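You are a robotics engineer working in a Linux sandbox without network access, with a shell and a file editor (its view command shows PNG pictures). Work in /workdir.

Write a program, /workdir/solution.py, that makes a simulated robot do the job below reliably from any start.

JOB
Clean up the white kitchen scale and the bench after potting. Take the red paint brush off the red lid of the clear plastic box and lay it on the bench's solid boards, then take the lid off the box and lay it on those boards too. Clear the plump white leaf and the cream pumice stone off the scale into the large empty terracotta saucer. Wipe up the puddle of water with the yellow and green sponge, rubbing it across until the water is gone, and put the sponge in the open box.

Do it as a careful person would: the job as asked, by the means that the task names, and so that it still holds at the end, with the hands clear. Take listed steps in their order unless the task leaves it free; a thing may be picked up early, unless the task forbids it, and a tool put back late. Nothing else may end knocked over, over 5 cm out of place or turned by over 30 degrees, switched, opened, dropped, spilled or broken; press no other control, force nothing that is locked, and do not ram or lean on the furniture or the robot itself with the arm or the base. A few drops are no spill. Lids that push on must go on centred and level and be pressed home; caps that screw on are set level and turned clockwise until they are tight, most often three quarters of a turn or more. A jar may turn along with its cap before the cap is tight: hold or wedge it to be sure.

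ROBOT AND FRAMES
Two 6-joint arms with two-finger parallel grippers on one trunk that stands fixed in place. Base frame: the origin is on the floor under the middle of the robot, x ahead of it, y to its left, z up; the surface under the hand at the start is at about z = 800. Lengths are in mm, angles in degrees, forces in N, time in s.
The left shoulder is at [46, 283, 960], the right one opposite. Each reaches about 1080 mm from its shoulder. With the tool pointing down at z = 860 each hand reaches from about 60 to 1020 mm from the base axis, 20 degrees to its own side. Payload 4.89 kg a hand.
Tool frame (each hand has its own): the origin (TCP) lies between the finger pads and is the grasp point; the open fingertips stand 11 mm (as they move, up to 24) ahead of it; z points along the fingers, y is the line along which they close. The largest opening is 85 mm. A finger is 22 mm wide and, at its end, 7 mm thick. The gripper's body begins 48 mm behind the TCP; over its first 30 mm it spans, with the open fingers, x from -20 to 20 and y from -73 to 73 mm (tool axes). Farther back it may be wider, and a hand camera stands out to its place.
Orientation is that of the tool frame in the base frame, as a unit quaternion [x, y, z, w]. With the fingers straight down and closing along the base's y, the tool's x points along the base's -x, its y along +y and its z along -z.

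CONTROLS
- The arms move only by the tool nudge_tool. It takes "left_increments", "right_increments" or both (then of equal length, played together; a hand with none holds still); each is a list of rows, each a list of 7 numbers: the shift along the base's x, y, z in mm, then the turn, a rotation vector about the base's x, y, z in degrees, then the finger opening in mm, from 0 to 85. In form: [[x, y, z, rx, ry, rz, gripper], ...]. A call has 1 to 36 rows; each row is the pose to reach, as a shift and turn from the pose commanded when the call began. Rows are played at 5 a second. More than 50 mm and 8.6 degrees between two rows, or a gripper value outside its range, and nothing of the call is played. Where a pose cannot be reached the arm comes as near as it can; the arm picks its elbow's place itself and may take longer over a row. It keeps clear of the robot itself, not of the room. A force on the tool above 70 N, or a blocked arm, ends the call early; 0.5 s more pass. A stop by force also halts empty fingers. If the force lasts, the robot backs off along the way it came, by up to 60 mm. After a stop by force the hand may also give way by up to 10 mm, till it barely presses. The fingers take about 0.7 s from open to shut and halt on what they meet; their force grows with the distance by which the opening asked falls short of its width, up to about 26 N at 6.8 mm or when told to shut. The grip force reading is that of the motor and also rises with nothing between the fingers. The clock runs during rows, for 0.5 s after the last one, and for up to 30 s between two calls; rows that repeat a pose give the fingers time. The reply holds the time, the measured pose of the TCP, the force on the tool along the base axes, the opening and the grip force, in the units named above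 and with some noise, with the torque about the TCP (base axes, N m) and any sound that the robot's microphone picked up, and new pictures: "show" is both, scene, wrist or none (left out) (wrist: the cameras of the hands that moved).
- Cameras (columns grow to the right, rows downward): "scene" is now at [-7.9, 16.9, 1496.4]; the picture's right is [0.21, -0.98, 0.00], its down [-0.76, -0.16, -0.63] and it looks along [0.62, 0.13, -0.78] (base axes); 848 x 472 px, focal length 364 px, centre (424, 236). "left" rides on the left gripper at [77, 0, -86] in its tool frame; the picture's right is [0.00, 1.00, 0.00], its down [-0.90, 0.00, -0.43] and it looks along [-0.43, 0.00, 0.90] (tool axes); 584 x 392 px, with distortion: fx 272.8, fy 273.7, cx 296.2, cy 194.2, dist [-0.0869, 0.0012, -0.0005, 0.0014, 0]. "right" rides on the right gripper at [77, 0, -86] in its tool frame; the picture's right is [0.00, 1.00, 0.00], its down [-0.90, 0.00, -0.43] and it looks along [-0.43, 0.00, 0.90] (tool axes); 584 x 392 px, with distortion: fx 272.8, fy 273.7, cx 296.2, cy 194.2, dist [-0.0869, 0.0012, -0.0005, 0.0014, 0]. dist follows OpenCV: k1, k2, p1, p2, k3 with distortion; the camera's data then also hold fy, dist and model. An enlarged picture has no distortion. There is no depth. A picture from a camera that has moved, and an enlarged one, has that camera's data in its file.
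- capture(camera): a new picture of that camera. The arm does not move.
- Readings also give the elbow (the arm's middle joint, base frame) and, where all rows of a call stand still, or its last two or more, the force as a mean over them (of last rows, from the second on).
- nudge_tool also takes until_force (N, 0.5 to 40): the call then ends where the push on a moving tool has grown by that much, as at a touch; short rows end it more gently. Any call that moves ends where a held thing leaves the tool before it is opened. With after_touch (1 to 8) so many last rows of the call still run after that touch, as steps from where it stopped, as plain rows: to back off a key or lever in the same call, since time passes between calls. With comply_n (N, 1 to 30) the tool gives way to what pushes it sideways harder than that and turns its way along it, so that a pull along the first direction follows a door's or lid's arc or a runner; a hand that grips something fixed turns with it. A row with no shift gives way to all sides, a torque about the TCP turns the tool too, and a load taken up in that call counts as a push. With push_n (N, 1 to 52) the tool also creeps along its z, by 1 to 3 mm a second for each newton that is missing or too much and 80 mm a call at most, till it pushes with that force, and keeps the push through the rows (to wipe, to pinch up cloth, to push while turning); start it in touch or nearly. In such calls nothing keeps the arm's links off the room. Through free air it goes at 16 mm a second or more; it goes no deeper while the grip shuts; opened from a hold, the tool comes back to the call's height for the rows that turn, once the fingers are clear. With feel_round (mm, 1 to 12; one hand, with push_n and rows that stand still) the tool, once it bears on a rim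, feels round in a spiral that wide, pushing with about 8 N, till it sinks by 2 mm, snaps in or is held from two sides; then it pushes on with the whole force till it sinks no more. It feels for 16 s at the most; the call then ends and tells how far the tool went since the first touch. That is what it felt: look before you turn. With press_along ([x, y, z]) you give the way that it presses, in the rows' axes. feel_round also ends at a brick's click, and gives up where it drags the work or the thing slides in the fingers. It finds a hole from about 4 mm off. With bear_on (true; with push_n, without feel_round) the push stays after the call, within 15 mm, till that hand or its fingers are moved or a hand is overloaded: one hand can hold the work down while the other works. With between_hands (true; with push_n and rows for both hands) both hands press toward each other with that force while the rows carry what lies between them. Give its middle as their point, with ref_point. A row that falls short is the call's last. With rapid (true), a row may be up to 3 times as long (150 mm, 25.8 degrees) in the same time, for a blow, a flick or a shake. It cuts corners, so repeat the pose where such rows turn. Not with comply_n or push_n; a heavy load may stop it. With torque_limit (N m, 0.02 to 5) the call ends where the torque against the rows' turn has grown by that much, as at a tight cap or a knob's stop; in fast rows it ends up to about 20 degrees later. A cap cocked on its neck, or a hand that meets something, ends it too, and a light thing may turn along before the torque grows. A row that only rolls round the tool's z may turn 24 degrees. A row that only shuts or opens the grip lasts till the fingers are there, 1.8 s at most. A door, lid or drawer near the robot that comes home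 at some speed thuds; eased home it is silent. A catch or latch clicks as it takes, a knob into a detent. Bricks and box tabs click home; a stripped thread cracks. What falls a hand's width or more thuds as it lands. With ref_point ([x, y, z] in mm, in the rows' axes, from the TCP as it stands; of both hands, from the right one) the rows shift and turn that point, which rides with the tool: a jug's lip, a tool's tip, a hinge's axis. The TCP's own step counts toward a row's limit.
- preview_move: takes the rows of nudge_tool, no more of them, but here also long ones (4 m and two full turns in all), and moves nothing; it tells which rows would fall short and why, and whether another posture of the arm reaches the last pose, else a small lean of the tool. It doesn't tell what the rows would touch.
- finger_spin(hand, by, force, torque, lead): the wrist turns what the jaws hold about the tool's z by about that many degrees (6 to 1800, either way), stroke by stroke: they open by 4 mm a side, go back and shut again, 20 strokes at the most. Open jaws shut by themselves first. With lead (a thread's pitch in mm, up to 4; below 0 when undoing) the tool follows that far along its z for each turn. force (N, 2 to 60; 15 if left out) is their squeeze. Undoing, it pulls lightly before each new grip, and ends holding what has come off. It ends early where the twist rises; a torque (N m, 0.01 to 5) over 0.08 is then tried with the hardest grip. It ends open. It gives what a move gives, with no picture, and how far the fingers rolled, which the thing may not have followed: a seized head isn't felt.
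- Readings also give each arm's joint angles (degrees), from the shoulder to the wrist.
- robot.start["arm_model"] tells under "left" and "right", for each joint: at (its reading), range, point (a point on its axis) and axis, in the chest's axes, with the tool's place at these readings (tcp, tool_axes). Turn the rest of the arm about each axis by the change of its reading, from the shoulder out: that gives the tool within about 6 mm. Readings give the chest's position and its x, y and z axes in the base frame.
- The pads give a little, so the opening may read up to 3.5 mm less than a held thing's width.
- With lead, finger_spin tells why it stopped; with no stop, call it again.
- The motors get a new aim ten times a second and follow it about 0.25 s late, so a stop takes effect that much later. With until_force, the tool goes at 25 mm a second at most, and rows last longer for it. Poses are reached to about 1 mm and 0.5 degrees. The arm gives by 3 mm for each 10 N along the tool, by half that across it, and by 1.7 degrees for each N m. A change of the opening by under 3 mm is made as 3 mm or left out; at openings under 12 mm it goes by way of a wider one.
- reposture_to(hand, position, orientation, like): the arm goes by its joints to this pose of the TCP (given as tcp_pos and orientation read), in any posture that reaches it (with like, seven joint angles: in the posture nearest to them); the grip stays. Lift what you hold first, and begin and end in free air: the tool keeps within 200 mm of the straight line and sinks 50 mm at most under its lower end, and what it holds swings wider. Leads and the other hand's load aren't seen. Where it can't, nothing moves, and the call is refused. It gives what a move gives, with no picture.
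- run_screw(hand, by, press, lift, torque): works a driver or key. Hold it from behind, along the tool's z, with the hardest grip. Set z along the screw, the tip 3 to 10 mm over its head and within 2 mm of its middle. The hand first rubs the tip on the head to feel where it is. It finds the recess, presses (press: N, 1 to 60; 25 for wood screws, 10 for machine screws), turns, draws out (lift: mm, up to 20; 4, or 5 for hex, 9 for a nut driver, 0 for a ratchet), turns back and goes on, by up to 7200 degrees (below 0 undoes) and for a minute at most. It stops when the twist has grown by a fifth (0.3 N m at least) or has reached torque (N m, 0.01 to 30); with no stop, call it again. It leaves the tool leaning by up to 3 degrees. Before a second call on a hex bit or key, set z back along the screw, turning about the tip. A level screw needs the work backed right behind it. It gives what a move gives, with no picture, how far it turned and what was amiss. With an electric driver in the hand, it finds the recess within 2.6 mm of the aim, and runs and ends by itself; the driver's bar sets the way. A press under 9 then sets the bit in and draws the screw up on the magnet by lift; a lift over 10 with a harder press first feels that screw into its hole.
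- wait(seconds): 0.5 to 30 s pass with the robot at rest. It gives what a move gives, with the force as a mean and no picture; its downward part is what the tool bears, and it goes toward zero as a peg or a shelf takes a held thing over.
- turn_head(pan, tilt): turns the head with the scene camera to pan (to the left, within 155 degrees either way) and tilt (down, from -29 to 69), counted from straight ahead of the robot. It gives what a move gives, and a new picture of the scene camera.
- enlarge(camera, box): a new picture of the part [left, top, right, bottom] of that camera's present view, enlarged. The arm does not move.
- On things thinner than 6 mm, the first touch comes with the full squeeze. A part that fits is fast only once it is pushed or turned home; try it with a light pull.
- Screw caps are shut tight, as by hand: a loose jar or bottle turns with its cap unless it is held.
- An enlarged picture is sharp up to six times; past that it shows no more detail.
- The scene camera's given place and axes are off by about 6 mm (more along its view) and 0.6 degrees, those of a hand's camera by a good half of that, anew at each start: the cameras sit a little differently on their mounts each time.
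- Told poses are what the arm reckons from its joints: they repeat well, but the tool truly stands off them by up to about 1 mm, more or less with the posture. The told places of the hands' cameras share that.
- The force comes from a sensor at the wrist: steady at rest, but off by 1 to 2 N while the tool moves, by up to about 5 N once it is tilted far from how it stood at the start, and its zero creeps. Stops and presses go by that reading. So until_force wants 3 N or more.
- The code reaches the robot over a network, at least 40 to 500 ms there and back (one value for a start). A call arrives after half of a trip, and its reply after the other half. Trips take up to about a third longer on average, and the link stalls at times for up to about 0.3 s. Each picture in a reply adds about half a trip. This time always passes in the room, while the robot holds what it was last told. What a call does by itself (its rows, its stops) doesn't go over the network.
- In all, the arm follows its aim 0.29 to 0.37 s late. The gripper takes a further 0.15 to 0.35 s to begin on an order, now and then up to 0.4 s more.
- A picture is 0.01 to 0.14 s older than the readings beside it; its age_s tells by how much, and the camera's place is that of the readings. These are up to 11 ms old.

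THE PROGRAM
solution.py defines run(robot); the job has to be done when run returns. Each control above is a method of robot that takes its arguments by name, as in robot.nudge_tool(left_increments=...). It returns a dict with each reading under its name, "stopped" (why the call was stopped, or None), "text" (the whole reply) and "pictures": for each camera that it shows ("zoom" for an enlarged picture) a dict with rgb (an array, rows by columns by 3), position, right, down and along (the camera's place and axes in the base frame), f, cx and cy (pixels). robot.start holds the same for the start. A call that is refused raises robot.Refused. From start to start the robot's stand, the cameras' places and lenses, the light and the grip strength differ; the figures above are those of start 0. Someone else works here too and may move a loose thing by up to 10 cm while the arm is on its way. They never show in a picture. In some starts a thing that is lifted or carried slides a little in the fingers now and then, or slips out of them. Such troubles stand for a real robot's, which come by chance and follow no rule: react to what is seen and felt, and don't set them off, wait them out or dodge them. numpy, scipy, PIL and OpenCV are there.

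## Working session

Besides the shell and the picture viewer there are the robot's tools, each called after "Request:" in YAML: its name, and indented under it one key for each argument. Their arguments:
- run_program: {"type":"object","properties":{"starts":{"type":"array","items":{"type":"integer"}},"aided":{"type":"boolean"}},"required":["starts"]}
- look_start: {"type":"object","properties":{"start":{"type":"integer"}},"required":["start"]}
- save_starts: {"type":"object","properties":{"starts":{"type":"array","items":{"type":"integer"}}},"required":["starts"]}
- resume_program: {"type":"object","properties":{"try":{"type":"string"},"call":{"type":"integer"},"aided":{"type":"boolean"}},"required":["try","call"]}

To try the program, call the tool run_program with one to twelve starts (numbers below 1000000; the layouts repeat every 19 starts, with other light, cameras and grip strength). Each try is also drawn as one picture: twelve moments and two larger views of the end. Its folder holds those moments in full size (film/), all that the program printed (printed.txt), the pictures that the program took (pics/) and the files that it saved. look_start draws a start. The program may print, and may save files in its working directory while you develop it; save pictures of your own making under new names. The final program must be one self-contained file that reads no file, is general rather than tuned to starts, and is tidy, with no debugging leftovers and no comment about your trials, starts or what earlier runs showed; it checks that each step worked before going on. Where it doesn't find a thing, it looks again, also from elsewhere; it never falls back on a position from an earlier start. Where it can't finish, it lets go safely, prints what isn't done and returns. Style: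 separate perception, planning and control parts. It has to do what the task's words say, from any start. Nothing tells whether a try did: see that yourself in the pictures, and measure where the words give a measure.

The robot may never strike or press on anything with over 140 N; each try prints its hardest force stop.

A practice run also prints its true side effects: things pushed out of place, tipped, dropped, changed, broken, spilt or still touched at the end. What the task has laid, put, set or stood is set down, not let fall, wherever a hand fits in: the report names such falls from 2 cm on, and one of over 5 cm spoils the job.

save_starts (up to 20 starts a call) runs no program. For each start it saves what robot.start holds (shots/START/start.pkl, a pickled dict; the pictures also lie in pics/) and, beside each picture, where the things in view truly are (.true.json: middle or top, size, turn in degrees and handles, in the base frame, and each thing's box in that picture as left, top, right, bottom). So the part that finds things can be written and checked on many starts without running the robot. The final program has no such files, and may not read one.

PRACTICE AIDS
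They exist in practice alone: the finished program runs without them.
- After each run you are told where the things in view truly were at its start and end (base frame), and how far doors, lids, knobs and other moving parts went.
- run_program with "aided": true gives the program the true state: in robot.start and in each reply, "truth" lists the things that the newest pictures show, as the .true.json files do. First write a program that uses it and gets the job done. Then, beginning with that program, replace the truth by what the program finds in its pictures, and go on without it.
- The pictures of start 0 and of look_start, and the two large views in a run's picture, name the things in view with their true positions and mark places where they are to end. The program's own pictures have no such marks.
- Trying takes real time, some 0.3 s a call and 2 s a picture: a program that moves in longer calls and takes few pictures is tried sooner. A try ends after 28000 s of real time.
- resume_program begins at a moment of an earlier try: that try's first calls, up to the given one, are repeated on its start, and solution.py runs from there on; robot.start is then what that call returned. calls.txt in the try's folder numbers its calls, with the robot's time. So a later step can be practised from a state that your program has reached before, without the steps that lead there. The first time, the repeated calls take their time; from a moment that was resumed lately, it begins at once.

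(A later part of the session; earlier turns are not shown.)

Request:
run_program:
  starts: [0]
  aided: true

```text
start 0: the program ran to its end; ended at 17 s after 13 calls; force stops 0; side effects: sponge was laid on the spill, not wiped over it; picture: runs/002_start0/film.png
truly, at the start (base frame, mm): paint brush middle [667.0, -215.0, 872.0], turned 11.0 degrees; potting bench top [760.0, -200.0, 800.0], turned -90.0 degrees; cuttings box middle [650.0, -200.0, 830.0], turned 1.0 degrees; cocoon plant leaf middle [691.0, 255.0, 823.0], turned -90.0 degrees; pot saucer middle [890.0, 220.0, 810.0], turned -90.0 degrees; pumice stone middle [692.0, 183.0, 829.0], turned -88.0 degrees; sponge middle [670.0, 0.0, 816.0]; lid middle [650.0, -200.0, 859.0], turned 1.0 degrees; kitchen scale tare button middle [584.0, 165.0, 819.0], slid to -0.0 (shut 0.0, open 2.0); kitchen scale middle [670.0, 220.0, 809.0], turned -90.0 degrees; tool drawer middle [716.0, -200.0, 705.0], slid to 0.0 (shut 0.0, open 320.0)
truly, at the end (base frame, mm): paint brush middle [667.0, -215.0, 872.0], turned 11.0 degrees; potting bench top [760.0, -200.0, 800.0], turned -90.0 degrees; cuttings box middle [650.0, -200.0, 830.0], turned 1.0 degrees; cocoon plant leaf middle [691.0, 255.0, 823.0], turned -90.0 degrees; pot saucer middle [890.0, 220.0, 810.0], turned -90.0 degrees; pumice stone middle [692.0, 183.0, 829.0], turned -88.0 degrees; sponge middle [670.0, 0.0, 816.0]; lid middle [650.0, -200.0, 859.0], turned 1.0 degrees; tool drawer middle [716.0, -200.0, 705.0], slid to 0.0 (shut 0.0, open 320.0); shrivelled leaf middle [843.0, -432.0, 803.0], turned -55.0 degrees; kitchen scale middle [670.0, 220.0, 809.0], turned -90.0 degrees; lid middle [900.0,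 355.0, 894.0], turned -90.0 degrees; fertiliser jar middle [900.0, 355.0, 849.0], turned -90.0 degrees; kitchen scale tare button middle [584.0, 165.0, 819.0], slid to -0.0 (shut 0.0, open 2.0); young cocoon plant middle [1160.0, 205.0, 909.0], turned -90.0 degrees; mint green pot middle [1160.0, 205.0, 849.0], turned -90.0 degrees
truly, parts that move: kitchen scale tare button slides from 0 (shut) to 2 (open) mm: -0 at the start, -0 to -0 on the way, -0 at the end; tool drawer slides from 0 (shut) to 320 (open) mm: 0 at the start, 0 to 0 on the way, 0 at the end; sprung prong of the tweezer spoon turns from 0 (shut) to 15 (open) degrees: -0 at the start, -0 to -0 on the way, -0 at the end; label drawer slides from 0 (shut) to 320 (open) mm: 0 at the start, 0 to 0 on the way, 0 at the end
, 0.001]
left_force: [0.4, 0.2, 0.2]
left_ft_torque: [-0.02, 0.08, 0.0]
left_finger_gap: 85.1
left_gripper_force: 0.1
left_joint angles: [5.7, -4.0, 0.0, 90.9, 87.1, 90.0, 5.7]
left_elbow: [29.8, 416.1, 1384.0]
right_tcp_pos: [649.5, -300.2, 930.1]
right_orientation: [0.628, -0.628, -0.324, -0.327]
right_force: [-1.0, -0.8, 0.1]
right_ft_torque: [0.04, -0.09, -0.15]
right_finger_gap: 85.1
right_gripper_force: 0.0
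right_joint angles: [-20.6, 24.2, 0.0, 102.4, 100.4, 40.0, -123.1]
right_elbow: [226.0, -475.0, 1348.2]
right joints allow a turn about the tool's z of: [290.0, -50.0]
chest position: [0.1, 0.1, 959.9]
chest axes: [[1.0, 0.0, 0.0001], [0.0, 1.0, -0.0001], [-0.0001, 0.0001, 1.0]]
head pan, tilt: [12.2, 50.9]
clock: 13.8
left_tcp_pos: [700.0, 220.1, 949.9]
left_orientation: [0.0, 1.0, 0.0, -0.001]
left_force: [0.4, 0.2, 0.4]
left_ft_torque: [-0.03, 0.06, -0.01]
left_finger_gap: 85.1
left_gripper_force: 0.0
left_joint angles: [5.8, 27.1, 0.0, 84.9, 111.9, 90.0, 5.8]
left_elbow: [252.0, 393.1, 1339.0]
right_tcp_pos: [650.4, -300.4, 930.0]
right_orientation: [0.628, -0.628, -0.324, -0.327]
right_force: [-0.9, -0.7, -0.9]
right_ft_torque: [0.14, -0.09, -0.13]
right_finger_gap: 85.1
right_gripper_force: 0.1
right_joint angles: [-20.6, 24.3, 0.0, 102.3, 100.4, 40.0, -123.0]
right_elbow: [225.8, -474.8, 1346.9]
left joints allow a turn about the tool's z of: [180.0, -170.0]
chest position: [0.2, -0.0, 959.9]
chest axes: [[1.0, -0.0001, 0.0], [0.0001, 1.0, 0.0], [0.0, 0.0, 1.0]]
head pan, tilt: [12.2, 50.9]
clock: 16.3
left_tcp_pos: [863.3, 55.7, 990.7]
left_orientation: [0.0, 1.0, -0.001, 0.003]
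left_force: [0.5, -0.4, -0.1]
left_ft_torque: [0.05, 0.09, 0.0]
left_finger_gap: 85.1
left_gripper_force: 0.2
left_joint angles: [15.6, 69.7, 0.0, 1.7, 71.7, 90.0, 15.6]
left_elbow: [442.0, 306.0, 1107.1]
left hand out of reach, approached as far as the arm can: row 6 (row 6: joint 3 at its end (1 is at the shoulder); short by 12.0 mm and 0.0 degrees)
right_tcp_pos: [650.4, -300.6, 929.8]
right_orientation: [0.628, -0.628, -0.324, -0.327]
right_force: [-0.6, -1.0, -1.0]
right_ft_torque: [0.17, -0.07, -0.1]
right_finger_gap: 85.1
right_gripper_force: 0.0
right_joint angles: [-20.6, 24.3, 0.0, 102.3, 100.4, 40.0, -123.0]
right_elbow: [225.8, -474.8, 1346.9]
left joints allow a turn about the tool's z of: [190.0, -160.0]
chest position: [0.3, -0.1, 959.9]
chest axes: [[1.0, -0.0001, -0.0002], [0.0001, 1.0, 0.0001], [0.0002, -0.0001, 1.0]]
head pan, tilt: [12.2, 50.9]
```

```bash
cd /workdir; ls runs/002_start0 runs/002_start0/pics; cat runs/002_start0/calls.txt | cut -c1-200
```

```text
runs/002_start0:
calls.txt
film
film.png
pics
printed.txt
solution.py

runs/002_start0/pics:
000_left.json
000_left.png
000_right.json
000_right.png
000_scene.json
000_scene.png
001_zoom.json
001_zoom.png
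002_zoom.json
002_zoom.png
003_right.json
003_right.png
004_zoom.json
004_zoom.png
005_right.json
005_right.png
007_zoom.json
007_zoom.png
009_right.json
009_right.png
011_zoom.json
011_zoom.png
012_left.json
012_left.png
013_zoom.json
013_zoom.png
014_left.json
014_left.png
016_zoom.json
016_zoom.png
1 0.2 s enlarge
2 0.6 s enlarge
3 2.3 s nudge_tool
4 2.6 s enlarge
5 5.1 s nudge_tool
6 5.3 s enlarge
7 8.8 s nudge_tool
8 11.0 s nudge_tool
9 11.3 s enlarge
10 13.8 s nudge_tool
11 14.1 s enlarge
12 16.3 s nudge_tool
13 16.6 s enlarge
```

```bash
cd /workdir; cat > dev/m.py <<'E'
import sys, cv2, numpy as np
# usage: m.py out cols width files...
out=sys.argv[1]; cols=int(sys.argv[2]); W=int(sys.argv[3]); fs=sys.argv[4:]
ims=[]
for f in fs:
    im=cv2.imread(f); h=int(im.shape[0]*W/im.shape[1]); im=cv2.resize(im,(W,h),interpolation=cv2.INTER_AREA if W<im.shape[1] else cv2.INTER_CUBIC)
    cv2.putText(im,'/'.join(f.split('/')[-3:]).replace('pics/','')[-34:],(4,14),0,0.45,(0,0,255),1); ims.append(im)
rows=[]
for k in range(0,len(ims),cols):
    r=ims[k:k+cols]; H=max(i.shape[0] for i in r)
    r=[np.pad(i,((0,H-i.shape[0]),(0,0),(0,0))) for i in r]
    while len(r)<cols: r.append(r[0]*0)
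    rows.append(np.hstack(r))
cv2.imwrite(out,np.vstack(rows))
E
P=runs/002_start0/pics; python3 dev/m.py viz/a.png 2 800 $P/001_zoom.png $P/004_zoom.png $P/007_zoom.png $P/011_zoom.png;  python3 dev/m.py viz/b.png 2 800 $P/002_zoom.png $P/012_left.png $P/013_zoom.png $P/014_left.png; cat $P/004_zoom.json; python3 -c "
import cv2;print(cv2.imread('$P/004_zoom.png').shape, cv2.imread('$P/013_zoom.png').shape)"
```

```text
{"position": [603.0, -199.9, 1086.1], "right": [0.0021, 1.0, 0.0001], "down": [0.9024, -0.002, 0.431], "along": [0.431, -0.0008, -0.9024], "f": 335.2, "cx": 287.4, "cy": 229.1, "age_s": 0.026}(391, 584, 3) (391, 584, 3)
```

View /workdir/viz/a.png

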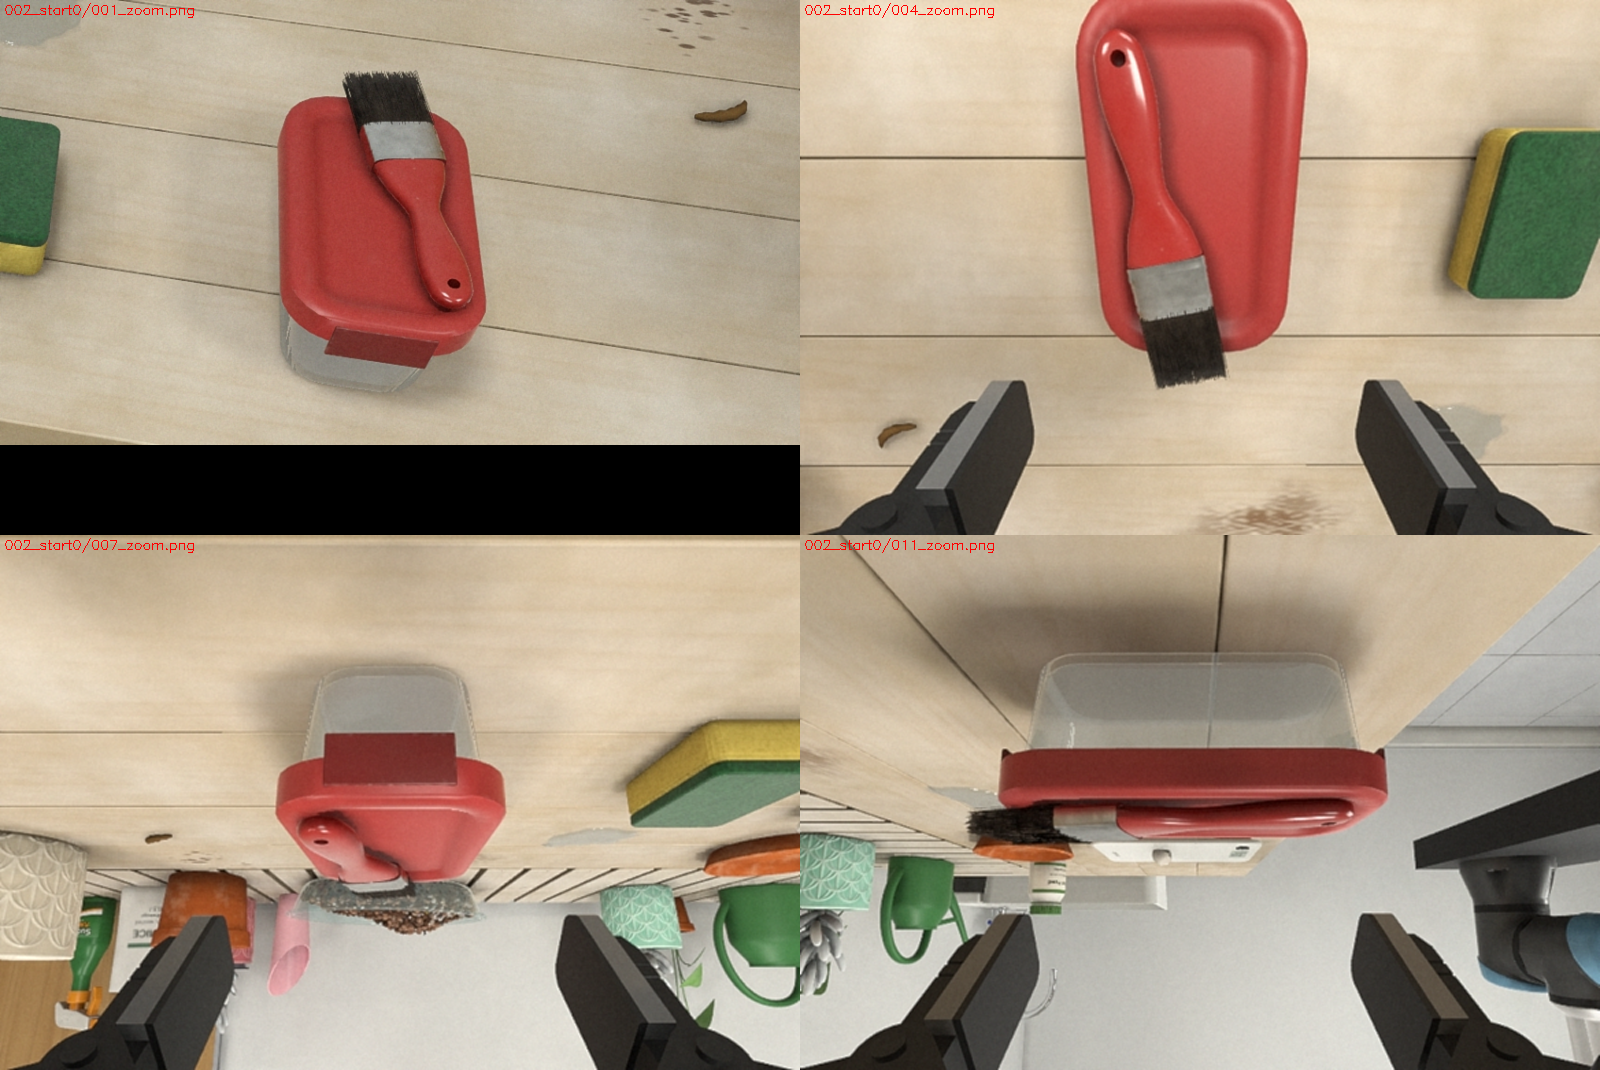

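View /workdir/viz/b.png

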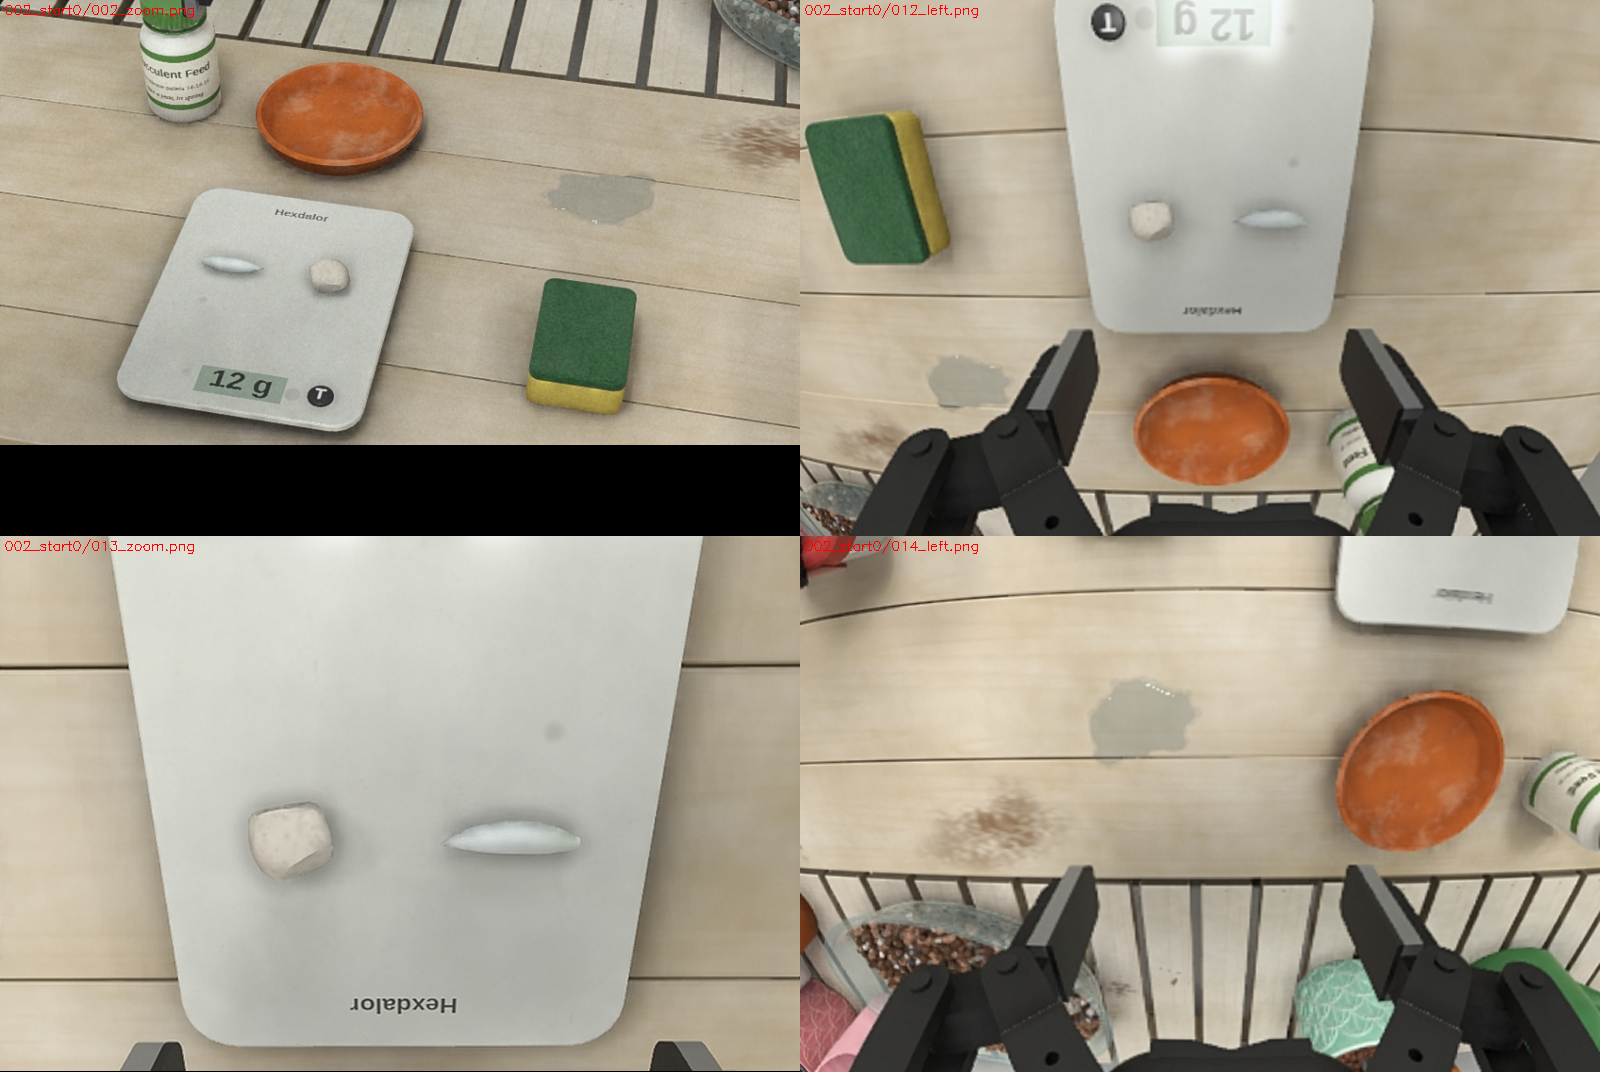

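```bash
cd /workdir; cat > dev/lib.py <<'E'
import numpy as np
from scipy.spatial.transform import Rotation as R
DOWN=R.from_quat([0,1,0,0])
def rot(yaw=0,pitch=0,roll=0):
    """pitch>0: fingers lean towards the yaw direction"""
    return R.from_euler('z',yaw,degrees=True)*R.from_euler('y',-pitch,degrees=True)*R.from_euler('x',roll,degrees=True)*DOWN
class W:
    def __init__(s,robot):
        s.r=robot; s.last=robot.start; s.g={k:round(min(85,robot.start[k+'_finger_gap'])) for k in('left','right')}
    def p(s,h): return np.array(s.last[h+'_tcp_pos'],float)
    def R(s,h): return R.from_quat(s.last[h+'_orientation'])
    def rows(s,h,p,r,g,step,n=None):
        p=s.p(h) if p is None else np.array(p,float)
        rv=np.zeros(3) if r is None else (r*s.R(h).inv()).as_rotvec(degrees=True); d=p-s.p(h)
        n=n or int(min(36,max(1,np.ceil(np.linalg.norm(d)/step),np.ceil(np.linalg.norm(rv)/8))))
        return [[float(x) for x in [*(d*k/n),*(rv*k/n),g]] for k in range(1,n+1)]
    def rep(s,h,tag=''):
        l=s.last
        ex=[x for x in l['text'].split('\n') if not any(x.startswith(k) for k in('clock','left_','right_','chest','head','left joints allow','right joints allow','truth'))]
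        print(tag,h,'t',l['clock'],l[h+'_tcp_pos'],'F',l[h+'_force'],'T',l[h+'_ft_torque'],'gap',l[h+'_finger_gap'],l[h+'_gripper_force'],l['stopped'] or '',' | '.join(ex)[:300])
    def go(s,h,p=None,r=None,g=None,step=45,hold=0,tag='',**kw):
        if g is not None: s.g[h]=g
        rows=s.rows(h,p,r,s.g[h],step); rows+= [rows[-1]]*hold
        s.last=s.r.nudge_tool(**{h+'_increments':rows},**kw); s.rep(h,tag); return s.last
    def by(s,h,d,**kw): return s.go(h,s.p(h)+np.array(d,float),**kw)
    def both(s,pl,pr,rl=None,rr=None,step=45,hold=0,tag='',**kw):
        n=max(len(s.rows('left',pl,rl,0,step)),len(s.rows('right',pr,rr,0,step)))
        a=s.rows('left',pl,rl,s.g['left'],step,n); b=s.rows('right',pr,rr,s.g['right'],step,n)
        s.last=s.r.nudge_tool(left_increments=a+[a[-1]]*hold,right_increments=b+[b[-1]]*hold,**kw); s.rep('left',tag); s.rep('right',tag); return s.last
    def grip(s,h,g,hold=2,**kw): return s.go(h,g=g,hold=hold,**kw)
    def truth(s,names,cam='scene'):
        r=s.r.capture(camera=cam)
        for t in r.get('truth',[]) if isinstance(r.get('truth'),list) else r['truth']['things']:
            if t['name'] in names: print('   TRUE',t['name'],t.get('centre'),t.get('yaw'),t.get('tilt'),t.get('foot_top_z'),t.get('corners',''))
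E
cat > dev/e1.py <<'E'
def run(robot):
    w=W(robot); h='right'
    for g in (85,60,40,20,0):
        w.go(h,[620,-400,840],rot(),g=g,hold=3)
        w.by(h,[0,0,-36],step=2,until_force=3,tag=f'bench{g}')
        w.by(h,[0,0,20])
    # brush
    w.go(h,[620,-400,940],g=60)
    c=np.array([667,-215,0])+18*np.array([np.cos(np.radians(11)),np.sin(np.radians(11)),0])
    w.go(h,c+[0,0,930],rot(11),g=55,show='wrist')
    w.go(h,c+[0,0,894],step=10)
    w.grip(h,0,show='wrist')
    w.by(h,[0,0,30],step=10,show='wrist')
    w.truth(['paint brush','lid','cuttings box'])
    w.go(h,[700,-480,924],rot(0))
    w.go(h,[700,-480,840])
    w.by(h,[0,0,-25],step=2,until_force=3,tag='place')
    w.grip(h,55)
    w.go(h,[700,-480,930])
    w.truth(['paint brush','lid','cuttings box'])
    w.go(h,[650,-200,930],g=0,hold=3)
    for y in (0,-25,-32,-38):
        w.go(h,[650,-200+y,900],rot(0))
        w.by(h,[0,0,-20],step=1,until_force=3,tag=f'lid{y}')
        w.by(h,[0,0,12])
    w.go(h,[650,-200,950],g=85,show='wrist')
    w.truth(['paint brush','lid','cuttings box'])
E
cat dev/lib.py dev/e1.py > solution.py
```

```text
(no output)
```

Request:
run_program:
  starts: [0]
  aided: true

```text
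start 0: the program ran to its end; ended at 76 s after 42 calls; force stops 0; side effects: sponge was laid on the spill, not wiped over it; picture: runs/003_start0/film.png
truly, at the start (base frame, mm): paint brush middle [667.0, -215.0, 872.0], turned 11.0 degrees; potting bench top [760.0, -200.0, 800.0], turned -90.0 degrees; cuttings box middle [650.0, -200.0, 830.0], turned 1.0 degrees; cocoon plant leaf middle [691.0, 255.0, 823.0], turned -90.0 degrees; pot saucer middle [890.0, 220.0, 810.0], turned -90.0 degrees; pumice stone middle [692.0, 183.0, 829.0], turned -88.0 degrees; sponge middle [670.0, 0.0, 816.0]; lid middle [650.0, -200.0, 859.0], turned 1.0 degrees; kitchen scale tare button middle [584.0, 165.0, 819.0], slid to -0.0 (shut 0.0, open 2.0); kitchen scale middle [670.0, 220.0, 809.0], turned -90.0 degrees; tool drawer middle [716.0, -200.0, 705.0], slid to 0.0 (shut 0.0, open 320.0)
truly, at the end (base frame, mm): paint brush middle [682.0, -479.0, 806.0], turned 0.0 degrees; potting bench top [760.0, -200.0, 800.0], turned -90.0 degrees; cuttings box middle [650.0, -200.0, 830.0], turned 1.0 degrees; cocoon plant leaf middle [691.0, 255.0, 823.0], turned -90.0 degrees; pot saucer middle [890.0, 220.0, 810.0], turned -90.0 degrees; pumice stone middle [692.0, 183.0, 829.0], turned -88.0 degrees; sponge middle [670.0, 0.0, 816.0]; lid middle [650.0, -200.0, 859.0], turned 1.0 degrees; tool drawer middle [716.0, -200.0, 705.0], slid to 0.0 (shut 0.0, open 320.0); kitchen scale tare button middle [584.0, 165.0, 819.0], slid to -0.0 (shut 0.0, open 2.0); kitchen scale middle [670.0, 220.0, 809.0], turned -90.0 degrees
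truly, parts that move: kitchen scale tare button slides from 0 (shut) to 2 (open) mm: -0 at the start, -0 to -0 on the way, -0 at the end; tool drawer slides from 0 (shut) to 320 (open) mm: 0 at the start, 0 to 0 on the way, 0 at the end; sprung prong of the tweezer spoon turns from 0 (shut) to 15 (open) degrees: -0 at the start, -0 to -0 on the way, -0 at the end; cloth drawer slides from 0 (shut) to 320 (open) mm: 0 at the start, 0 to 0 on the way, 0 at the end
 the force on the tool changed by as much as was asked; the commanded pose now lies on the row's line, as far along as the tool got stopped in row 15 (right hand): the force on the tool changed by as much as was asked; the commanded pose now lies on the row's line, as far along as the tool got
 right t 58.7 [650.3, -200.5, 900.2] F [0.4, 0.1, -1.0] T [-0.04, 0.07, 0.0] gap 0.0 20.9  
 right t 59.7 [649.9, -224.0, 900.3] F [-0.4, 0.1, 0.1] T [-0.02, -0.06, 0.0] gap 0.0 20.0  
lid-25 right t 63.3 [650.1, -224.8, 888.3] F [-0.2, 0.3, 0.7] T [-0.03, -0.03, 0.0] gap 0.0 16.2 stopped in row 15 (right hand): the force on the tool changed by as much as was asked; the commanded pose now lies on the row's line, as far along as the tool got stopped in row 15 (right hand): the force on the tool changed by as much as was asked; the commanded pose now lies on the row's line, as far along as the tool got
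 right t 64.3 [650.0, -224.6, 900.5] F [-0.1, -0.2, -1.3] T [0.01, -0.02, -0.01] gap 0.0 20.7  
 right t 65.3 [650.3, -232.1, 900.2] F [-0.3, 0.8, -0.3] T [-0.12, -0.02, -0.02] gap 0.0 20.8  
lid-32 right t 68.1 [650.2, -232.0, 891.9] F [0.0, 0.4, 0.9] T [-0.06, 0.01, 0.01] gap 0.0 20.7 stopped in row 10 (right hand): the force on the tool changed by as much as was asked; the commanded pose now lies on the row's line, as far along as the tool got stopped in row 10 (right hand): the force on the tool changed by as much as was asked; the commanded pose now lies on the row's line, as far along as the tool got
 right t 69.1 [650.0, -231.9, 903.6] F [-0.3, 0.2, -0.9] T [-0.04, -0.07, 0.0] gap 0.0 21.0  
 right t 70.1 [650.2, -237.5, 900.5] F [-0.1, 0.5, -0.3] T [-0.08, -0.04, 0.02] gap 0.0 21.5  
lid-38 right t 73.0 [650.2, -237.8, 892.5] F [0.0, 0.4, 0.6] T [-0.04, 0.01, 0.02] gap 0.0 20.7 stopped in row 11 (right hand): the force on the tool changed by as much as was asked; the commanded pose now lies on the row's line, as far along as the tool got stopped in row 11 (right hand): the force on the tool changed by as much as was asked; the commanded pose now lies on the row's line, as far along as the tool got
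 right t 74.0 [650.1, -237.7, 904.4] F [0.5, 0.3, -1.2] T [-0.05, 0.06, 0.0] gap 0.0 20.9  
 right t 75.2 [649.6, -200.2, 949.9] F [0.1, 0.0, -0.4] T [0.0, 0.01, -0.01] gap 79.5 0.1  
   TRUE paint brush [682.0, -479.0, 806.0] 0.0 0 [800.0, 813.0] 
   TRUE cuttings box [650.0, -200.0, 830.0] 1.0 0 [800.0, 861.0] 
   TRUE lid [650.0, -200.0, 859.0] 1.0 0 [851.0, 868.0]
```

```bash
cd /workdir; grep -v '^ right' runs/003_start0/printed.txt | cut -c1-130; sed -n 18,24p runs/003_start0/printed.txt | cut -c1-150; sed -n 17,34p runs/003_start0/calls.txt | tr '\n' ';'; sed -i 's/l\[.stopped.\] or ..,. | ..join(ex)\[:300\])/" | ".join(ex).replace("the force on the tool changed by as much as was asked; the commanded pose now lies on the row'"'"'s line, as far along as the tool got","TOUCH")[:250])/' dev/lib.py; grep -n TOUCH dev/lib.py | cut -c1-80
```

```text
bench85 right t 7.0 [619.7, -400.0, 811.5] F [0.3, 0.3, 1.5] T [-0.05, -0.02, 0.03] gap 85.1 0.4 stopped in row 16 (right hand): t
bench60 right t 12.8 [620.2, -400.2, 819.5] F [0.1, 0.0, 0.5] T [0.04, -0.01, 0.0] gap 60.4 0.0 stopped in row 12 (right hand): th
bench40 right t 18.3 [620.5, -400.0, 822.8] F [0.3, 0.0, 0.4] T [0.0, 0.02, 0.02] gap 40.3 0.0 stopped in row 11 (right hand): the
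bench20 right t 23.7 [620.0, -399.5, 824.8] F [0.1, 0.2, 0.5] T [-0.01, 0.05, 0.02] gap 20.5 0.1 stopped in row 10 (right hand): t
bench0 right t 29.0 [620.9, -400.1, 824.6] F [-0.1, 0.2, 0.2] T [0.01, -0.01, 0.02] gap 0.0 19.8 stopped in row 10 (right hand): t
   TRUE paint brush [667.0, -214.0, 902.0] 11.0 0 [896.0, 908.0] 
   TRUE cuttings box [650.0, -200.0, 830.0] 1.0 0 [800.0, 861.0] 
   TRUE lid [650.0, -200.0, 859.0] 1.0 0 [851.0, 868.0] 
place right t 46.4 [700.4, -480.3, 828.2] F [-0.7, 0.2, 1.6] T [-0.02, -0.08, 0.01] gap 38.3 25.9 stopped in row 8 (right hand): t
   TRUE paint brush [682.0, -479.0, 806.0] 0.0 0 [800.0, 813.0] 
   TRUE cuttings box [650.0, -200.0, 830.0] 1.0 0 [800.0, 861.0] 
   TRUE lid [650.0, -200.0, 859.0] 1.0 0 [851.0, 868.0] 
lid0 right t 57.7 [650.4, -200.2, 888.6] F [-0.1, 0.4, 0.5] T [-0.07, -0.02, 0.01] gap 0.0 15.7 stopped in row 15 (right hand): th
lid-25 right t 63.3 [650.1, -224.8, 888.3] F [-0.2, 0.3, 0.7] T [-0.03, -0.03, 0.0] gap 0.0 16.2 stopped in row 15 (right hand): t
lid-32 right t 68.1 [650.2, -232.0, 891.9] F [0.0, 0.4, 0.9] T [-0.06, 0.01, 0.01] gap 0.0 20.7 stopped in row 10 (right hand): th
lid-38 right t 73.0 [650.2, -237.8, 892.5] F [0.0, 0.4, 0.6] T [-0.04, 0.01, 0.02] gap 0.0 20.7 stopped in row 11 (right hand): th
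   TRUE paint brush [682.0, -479.0, 806.0] 0.0 0 [800.0, 813.0] 
   TRUE cuttings box [650.0, -200.0, 830.0] 1.0 0 [800.0, 861.0] 
   TRUE lid [650.0, -200.0, 859.0] 1.0 0 [851.0, 868.0] 
 right t 36.8 [685.1, -210.3, 894.5] F [0.0, -0.2, -0.1] T [0.02, -0.01, 0.01] gap 54.8 0.0  
 right t 38.8 [685.1, -210.4, 894.6] F [0.2, 0.2, 0.1] T [-0.01, 0.02, 0.01] gap 38.3 25.7  
 right t 40.3 [685.0, -210.4, 923.7] F [0.2, 0.3, -1.0] T [-0.05, 0.02, 0.0] gap 38.3 25.7  
   TRUE paint brush [667.0, -214.0, 902.0] 11.0 0 [896.0, 908.0] 
   TRUE cuttings box [650.0, -200.0, 830.0] 1.0 0 [800.0, 861.0] 
   TRUE lid [650.0, -200.0, 859.0] 1.0 0 [851.0, 868.0] 
 right t 42.9 [699.6, -480.0, 924.8] F [-0.1, 0.5, -0.3] T [-0.08, -0.01, 0.0] gap 38.3 26.0  
17 34.1 s nudge_tool;18 36.8 s nudge_tool;19 38.8 s nudge_tool;20 40.3 s nudge_tool;21 40.6 s capture;22 42.9 s nudge_tool;23 44.1 s nudge_tool;24 46.4 s nudge_tool;25 48.2 s nudge_tool;26 49.6 s nudge_tool;27 49.9 s capture;28 52.9 s nudge_tool;29 54.0 s nudge_tool;30 57.7 s nudge_tool;31 58.7 s nudge_tool;32 59.7 s nudge_tool;33 63.3 s nudge_tool;34 64.3 s nudge_tool;20:        print(tag,h,'t',l['clock'],l[h+'_tcp_pos'],'F',l[h+'_force'],'T',l[h+
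```

```bash
cd /workdir; cat > dev/e2.py <<'E'
def run(robot):
    w=W(robot); h='right'
    N=['lid','cuttings box']
    w.go(h,[650,-243,930],rot(1),g=30,hold=3)
    w.go(h,[650,-243,895],step=10)
    w.by(h,[0,0,-12],step=1,until_force=3,tag='touch')
    w.grip(h,0,show='wrist')
    w.truth(N)
    for k in range(4):
        w.by(h,[0,0,5],step=2,hold=2)
        w.truth(N)
    w.by(h,[0,0,20],step=4,hold=2,show='both')
    w.truth(N)
E
cat dev/lib.py dev/e2.py > solution.py
```

```text
(no output)
```

Request:
resume_program:
  try: "003_start0"
  call: 27
  aided: true

```text
start 0: the program ran to its end; ended at 71 s after 15 calls; force stops 0; side effects: seed box was pushed out of place; seed box/cap is still touched; sponge was laid on the spill, not wiped over it; picture: runs/004_start0/film.png
truly, at the start (base frame, mm): paint brush middle [667.0, -215.0, 872.0], turned 11.0 degrees; potting bench top [760.0, -200.0, 800.0], turned -90.0 degrees; cuttings box middle [650.0, -200.0, 830.0], turned 1.0 degrees; cocoon plant leaf middle [691.0, 255.0, 823.0], turned -90.0 degrees; pot saucer middle [890.0, 220.0, 810.0], turned -90.0 degrees; pumice stone middle [692.0, 183.0, 829.0], turned -88.0 degrees; sponge middle [670.0, 0.0, 816.0]; lid middle [650.0, -200.0, 859.0], turned 1.0 degrees; kitchen scale tare button middle [584.0, 165.0, 819.0], slid to -0.0 (shut 0.0, open 2.0); kitchen scale middle [670.0, 220.0, 809.0], turned -90.0 degrees; tool drawer middle [716.0, -200.0, 705.0], slid to 0.0 (shut 0.0, open 320.0)
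truly, at the end (base frame, mm): paint brush middle [682.0, -479.0, 806.0], turned 0.0 degrees; potting bench top [760.0, -200.0, 800.0], turned -90.0 degrees; cuttings box middle [649.0, -200.0, 869.0], turned 1.0 degrees; cocoon plant leaf middle [691.0, 255.0, 823.0], turned -90.0 degrees; pot saucer middle [890.0, 220.0, 810.0], turned -90.0 degrees; pumice stone middle [692.0, 183.0, 829.0], turned -88.0 degrees; sponge middle [670.0, 0.0, 816.0]; lid middle [649.0, -200.0, 898.0], turned 1.0 degrees; tool drawer middle [716.0, -200.0, 705.0], slid to 0.0 (shut 0.0, open 320.0); shrivelled leaf middle [843.0, -432.0, 803.0], turned -55.0 degrees; kitchen scale tare button middle [584.0, 165.0, 819.0], slid to -0.0 (shut 0.0, open 2.0); kitchen scale middle [670.0, 220.0, 809.0], turned -90.0 degrees; cream glazed pot middle [875.0, -585.0, 858.0], turned -90.0 degrees
truly, parts that move: kitchen scale tare button slides from 0 (shut) to 2 (open) mm: -0 at the start, -0 to -0 on the way, -0 at the end; tool drawer slides from 0 (shut) to 320 (open) mm: 0 at the start, 0 to 0 on the way, 0 at the end; sprung prong of the tweezer spoon turns from 0 (shut) to 15 (open) degrees: -0 at the start, -0 to -0 on the way, -0 at the end; cloth drawer slides from 0 (shut) to 320 (open) mm: 0 at the start, 0 to 0 on the way, 0 at the end
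 right t 52.8 [649.4, -242.6, 930.2] F [-0.1, 0.1, -0.3] T [-0.03, -0.04, 0.01] gap 30.4 0.0 
 right t 54.4 [650.8, -243.3, 894.4] F [0.4, 0.5, 0.1] T [-0.07, 0.05, 0.02] gap 30.4 0.0 
touch right t 57.0 [650.7, -243.3, 888.0] F [-0.3, 0.7, 0.4] T [-0.08, -0.02, 0.02] gap 30.4 0.2 stopped in row 10 (right hand): TOUCH
 right t 59.0 [650.6, -243.0, 889.4] F [-0.7, 0.9, 2.6] T [-0.01, -0.04, -0.01] gap 11.9 25.8 
   TRUE cuttings box [649.0, -200.0, 830.0] 1.0 0 [800.0, 861.0] 
   TRUE lid [649.0, -200.0, 860.0] 1.0 0 [851.0, 868.0] 
 right t 61.3 [650.4, -243.2, 892.7] F [-0.6, 0.1, -1.4] T [-0.06, -0.11, 0.02] gap 11.9 25.3 
   TRUE cuttings box [649.0, -200.0, 834.0] 1.0 0 [803.0, 864.0] 
   TRUE lid [649.0, -200.0, 863.0] 1.0 0 [854.0, 871.0] 
 right t 63.5 [650.3, -243.3, 898.0] F [0.1, 0.1, -2.0] T [-0.07, 0.01, 0.01] gap 11.9 25.9 
   TRUE cuttings box [649.0, -200.0, 839.0] 1.0 0 [809.0, 869.0] 
   TRUE lid [649.0, -200.0, 868.0] 1.0 0 [860.0, 877.0] 
 right t 65.6 [650.3, -243.4, 903.2] F [-0.1, -0.5, -1.7] T [0.0, -0.01, -0.03] gap 11.9 25.6 
   TRUE cuttings box [649.0, -200.0, 844.0] 1.0 0 [814.0, 874.0] 
   TRUE lid [649.0, -200.0, 873.0] 1.0 0 [865.0, 882.0] 
 right t 67.7 [650.2, -243.3, 907.8] F [0.2, 0.1, -2.0] T [-0.07, 0.02, 0.01] gap 11.9 25.9 
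   TRUE cuttings box [649.0, -200.0, 849.0] 1.0 0 [818.0, 879.0] 
   TRUE lid [649.0, -200.0, 878.0] 1.0 0 [869.0, 886.0] 
 right t 70.2 [650.1, -243.2, 927.9] F [-0.2, 0.4, -1.9] T [-0.11, -0.02, -0.01] gap 11.9 26.1 
   TRUE cuttings box [649.0, -200.0, 869.0] 1.0 0 [838.0, 899.0] 
   TRUE lid [649.0, -200.0, 898.0] 1.0 0 [889.0, 906.0]
```

```bash
cd /workdir; cat > dev/kin.py <<'E'
import pickle, numpy as np, sys
sys.path.insert(0,'dev')
from lib import *
S=pickle.load(open('shots/0/start.pkl','rb'))
IDX=[0,1,3,4,5,6]
def fk(h,q):
    m=S['arm_model'][h]; Rm=np.eye(3); t=np.zeros(3); P=[];A=[]
    for k,i in enumerate(IDX):
        p=np.array(m['point'][i]); a=np.array(m['axis'][i]); a=a/np.linalg.norm(a)
        P.append(Rm@p+t+[0,0,960]); A.append(Rm@a)
        Rk=R.from_rotvec(a*np.radians(q[k]-m['at'][i])).as_matrix()
        t=Rm@(p-Rk@p)+t; Rm=Rm@Rk
    return Rm@np.array(m['tcp'])+t+[0,0,960], R.from_matrix(Rm@np.array(m['tool_axes']).T),np.array(P),np.array(A)
def ik(h,q,p,r):
    q=np.array(q,float)
    for _ in range(40):
        x,Rr,P,A=fk(h,q); e=np.r_[p-x,(r*Rr.inv()).as_rotvec()*200]
        if np.linalg.norm(e)<.05: return q,0
        J=np.vstack([np.cross(A,x-P).T,A.T*200]); dq=J.T@np.linalg.solve(J@J.T+25*np.eye(6),e); q+=np.degrees(dq*min(1,.2/np.abs(dq).max()))
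    return q,np.linalg.norm(e)
def q0(h): return np.array(S['arm_model'][h]['at'])[IDX]
def path(h,wps,q=None,verbose=True):
    q=q0(h) if q is None else q
    for p,r in wps:
        x,Rr,_,_=fk(h,q); p=np.array(p,float); rv=(r*Rr.inv()).as_rotvec(); lo=q.copy();hi=q.copy()
        for k in range(1,21):
            q,e=ik(h,q,x+(p-x)*k/20,R.from_rotvec(rv*k/20)*Rr); lo=np.minimum(lo,q);hi=np.maximum(hi,q)
        if verbose: print(h,p,'q',q.round(0),'err',round(e,1),'elbow',fk(h,q)[2][2].round(0),'w1',fk(h,q)[2][3].round(0),'w2',fk(h,q)[2][4].round(0))
    return q
if __name__=='__main__':
    flip=R.from_euler('z',180,degrees=True)
    for y,x in ((-200,595),(-300,595),(-250,645),(-400,595),(-370,665)):
        path('left',[([520,y+150,1000],rot(90)),([520,y+100,1000],rot(180)),([x-60,y,950],rot(0,70)*flip),([x,y,823],rot(0,70)*flip)]); print()
E
python3 dev/kin.py
```

```text
left [ 520.  -50. 1000.] q [ 34.  23.  83. 106.  90. 124.] err 0 elbow [ 195.  321. 1351.] w1 [ 508.  111. 1242.] w2 [ 437.    6. 1242.]
left [ 520. -100. 1000.] q [ 37.  28.  76. 104.  90. 217.] err 0 elbow [ 215.  293. 1335.] w1 [ 518.   62. 1242.] w2 [ 440.  -39. 1242.]
left [ 535. -200.  950.] q [ 57.  50.  86. 193. 142. 207.] err 0 elbow [ 234.  143. 1232.] w1 [383. -84. 949.] w2 [ 277. -154.  949.]
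left [ 595. -200.  823.] q [ 52.  66.  76. 202. 138. 204.] err 0 elbow [ 292.  107. 1131.] w1 [437. -82. 820.] w2 [ 336. -159.  820.]

left [ 520. -150. 1000.] q [ 41.  34.  67. 101.  90. 131.] err 0 elbow [ 234.  262. 1314.] w1 [ 527.   12. 1242.] w2 [ 444.  -85. 1242.]
left [ 520. -200. 1000.] q [ 43.  40.  57.  97.  90. 223.] err 0 elbow [ 252.  229. 1287.] w1 [ 535.  -39. 1242.] w2 [ 447. -131. 1242.]
left [ 535. -300.  950.] q [ 61.  60.  65. 178. 145. 212.] err 0 elbow [ 232.   96. 1175.] w1 [ 389. -186.  953.] w2 [ 278. -248.  953.]
left [ 595. -300.  823.] q [ 57.  75.  54. 185. 142. 208.] err 0 elbow [ 278.   72. 1069.] w1 [ 444. -184.  823.] w2 [ 337. -253.  823.]

left [ 520. -100. 1000.] q [ 37.  28.  76. 104.  90. 127.] err 0 elbow [ 215.  293. 1335.] w1 [ 518.   62. 1242.] w2 [ 441.  -39. 1242.]
left [ 520. -150. 1000.] q [ 41.  34.  67. 101.  90. 221.] err 0 elbow [ 234.  262. 1314.] w1 [ 527.   12. 1242.] w2 [ 444.  -85. 1242.]
left [ 585. -250.  950.] q [ 56.  57.  71. 185. 141. 206.] err 0 elbow [ 257.  121. 1190.] w1 [ 432. -134.  949.] w2 [ 327. -205.  949.]
left [ 645. -250.  823.] q [ 52.  73.  59. 192. 138. 203.] err 0 elbow [ 306.   96. 1083.] w1 [ 486. -132.  820.] w2 [ 386. -210.  820.]

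left [ 520. -250. 1000.] q [ 46.  47.  45.  91.  90. 136.] err 0 elbow [ 270.  192. 1251.] w1 [ 542.  -90. 1242.] w2 [ 451. -178. 1242.]
left [ 520. -300. 1000.] q [ 48.  57.  26.  83.  90. 228.] err 0 elbow [ 290.  150. 1194.] w1 [ 549. -141. 1242.] w2 [ 454. -225. 1242.]
left [ 535. -400.  950.] q [ 64.  74.  34. 158. 148. 215.] err 0 elbow [ 232.   49. 1076.] w1 [ 394. -287.  956.] w2 [ 280. -342.  956.]
left [ 595. -400.  823.] q [ 61.  99.   1. 153. 145. 211.] err 0 elbow [260.  51. 894.] w1 [ 449. -286.  825.] w2 [ 338. -348.  825.]

left [ 520. -220. 1000.] q [ 45.  42.  52.  95.  90. 134.] err 0 elbow [ 259.  215. 1274.] w1 [ 538.  -59. 1242.] w2 [ 449. -150. 1242.]
left [ 520. -270. 1000.] q [ 47.  50.  38.  89.  90. 227.] err 0 elbow [ 278.  176. 1232.] w1 [ 545. -110. 1242.] w2 [ 452. -197. 1242.]
left [ 605. -370.  950.] q [ 59.  75.  33. 163. 144. 210.] err 0 elbow [ 265.   65. 1072.] w1 [ 457. -255.  951.] w2 [ 348. -320.  951.]
left [ 665. -370.  823.] q [ 56. 102.  -5. 154. 141. 207.] err 6.5 elbow [289.  73. 870.] w1 [ 508. -248.  823.] w2 [ 404. -320.  823.]
```

```bash
cd /workdir; cat > dev/meas.py <<'E'
import json,numpy as np
def ray(js,u,v):
    c=json.load(open(js)); d=np.array(c['along'])+np.array(c['right'])*(u-c['cx'])/c['f']+np.array(c['down'])*(v-c['cy'])/c['f']
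    return np.array(c['position']),d
def hit(js,u,v,ax,val):
    p,d=ray(js,u,v); return (p+d*(val-p[ax])/d[ax]).round(1)
if __name__=='__main__':
    k=584/800; P='runs/002_start0/pics/'
    f=lambda u,v,ax,val: print((u,v),hit(P+'007_zoom.json',u*k,(v-535)*k,ax,val))
    f(390,662,2,800); f(320,680,2,800); f(462,680,2,800); f(303,757,0,585); f(478,757,0,585); f(323,734,0,565); f(455,734,0,565); f(323,785,0,565); f(456,785,0,565)
    print()
    f=lambda u,v,ax,val: print((u,v),hit(P+'011_zoom.json',(u-800)*k,(v-535)*k,ax,val))
    f(1200,653,2,800); f(1070,654,2,800); f(1320,654,2,800); f(1042,675,2,800); f(1345,675,2,800); f(1030,748,1,-230); f(1360,748,1,-230); f(1200,748,1,-249);f(1200,787,1,-249)
E
python3 dev/meas.py
```

```text
(390, 662) [ 574.1 -201.   800. ]
(320, 680) [ 586.7 -232.8  800. ]
(462, 680) [ 586.8 -168.4  800. ]
(303, 757) [ 585.  -238.3  838.9]
(478, 757) [ 585.  -163.3  839. ]
(323, 734) [ 565.  -226.8  839. ]
(455, 734) [ 565.  -175.8  839.1]
(323, 785) [ 565.  -226.   860.1]
(456, 785) [ 565.  -176.2  860.2]

(1200, 653) [ 647.8 -238.   800. ]
(1070, 654) [ 704.7 -237.1  800. ]
(1320, 654) [ 595.5 -237.4  800. ]
(1042, 675) [ 722.6 -220.5  800. ]
(1345, 675) [ 579.1 -220.9  800. ]
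(1030, 748) [ 722.2 -230.   840.5]
(1360, 748) [ 577.7 -230.   840.2]
(1200, 748) [ 647.9 -249.   848.2]
(1200, 787) [ 647.8 -249.   864.1]
```

```bash
cd /workdir; cat > dev/e3.py <<'E'
FLIP=R.from_euler('z',180,degrees=True)
def run(robot):
    w=W(robot); h='left'
    N=['lid','cuttings box']
    w.go('right',[680,-420,1000],rot(0),g=30)
    w.go(h,[520,0,1000],rot(-90))
    w.go(h,[520,-100,1000],rot(-170))
    r=rot(1,65)*FLIP
    w.go(h,[500,-202.6,920],r)
    w.go(h,[540,-202,830],r,show='both')
    w.go(h,[598,-200.9,820],r,step=5,until_force=4,show='both',tag='in')
    w.truth(N)
    w.grip(h,60,show='both')
    w.truth(N)
    h='right'
    w.go(h,[650,-380,960],rot(90))
    w.go(h,[650,-300,960],rot(179))
    w.go(h,[630,-243.5,930],rot(181),show='both')
    w.go(h,[630,-243.5,895],step=10)
    w.by(h,[0,0,-12],step=1,until_force=3,tag='touch')
    w.grip(h,0,show='both')
    for k in range(6):
        w.by(h,[0,0,3],step=1,hold=2); w.rep('left')
        w.truth(N)
    w.by(h,[0,0,20],step=4,hold=2,show='both')
    w.truth(N)
E
cat dev/lib.py dev/e3.py > solution.py
```

```text
(no output)
```

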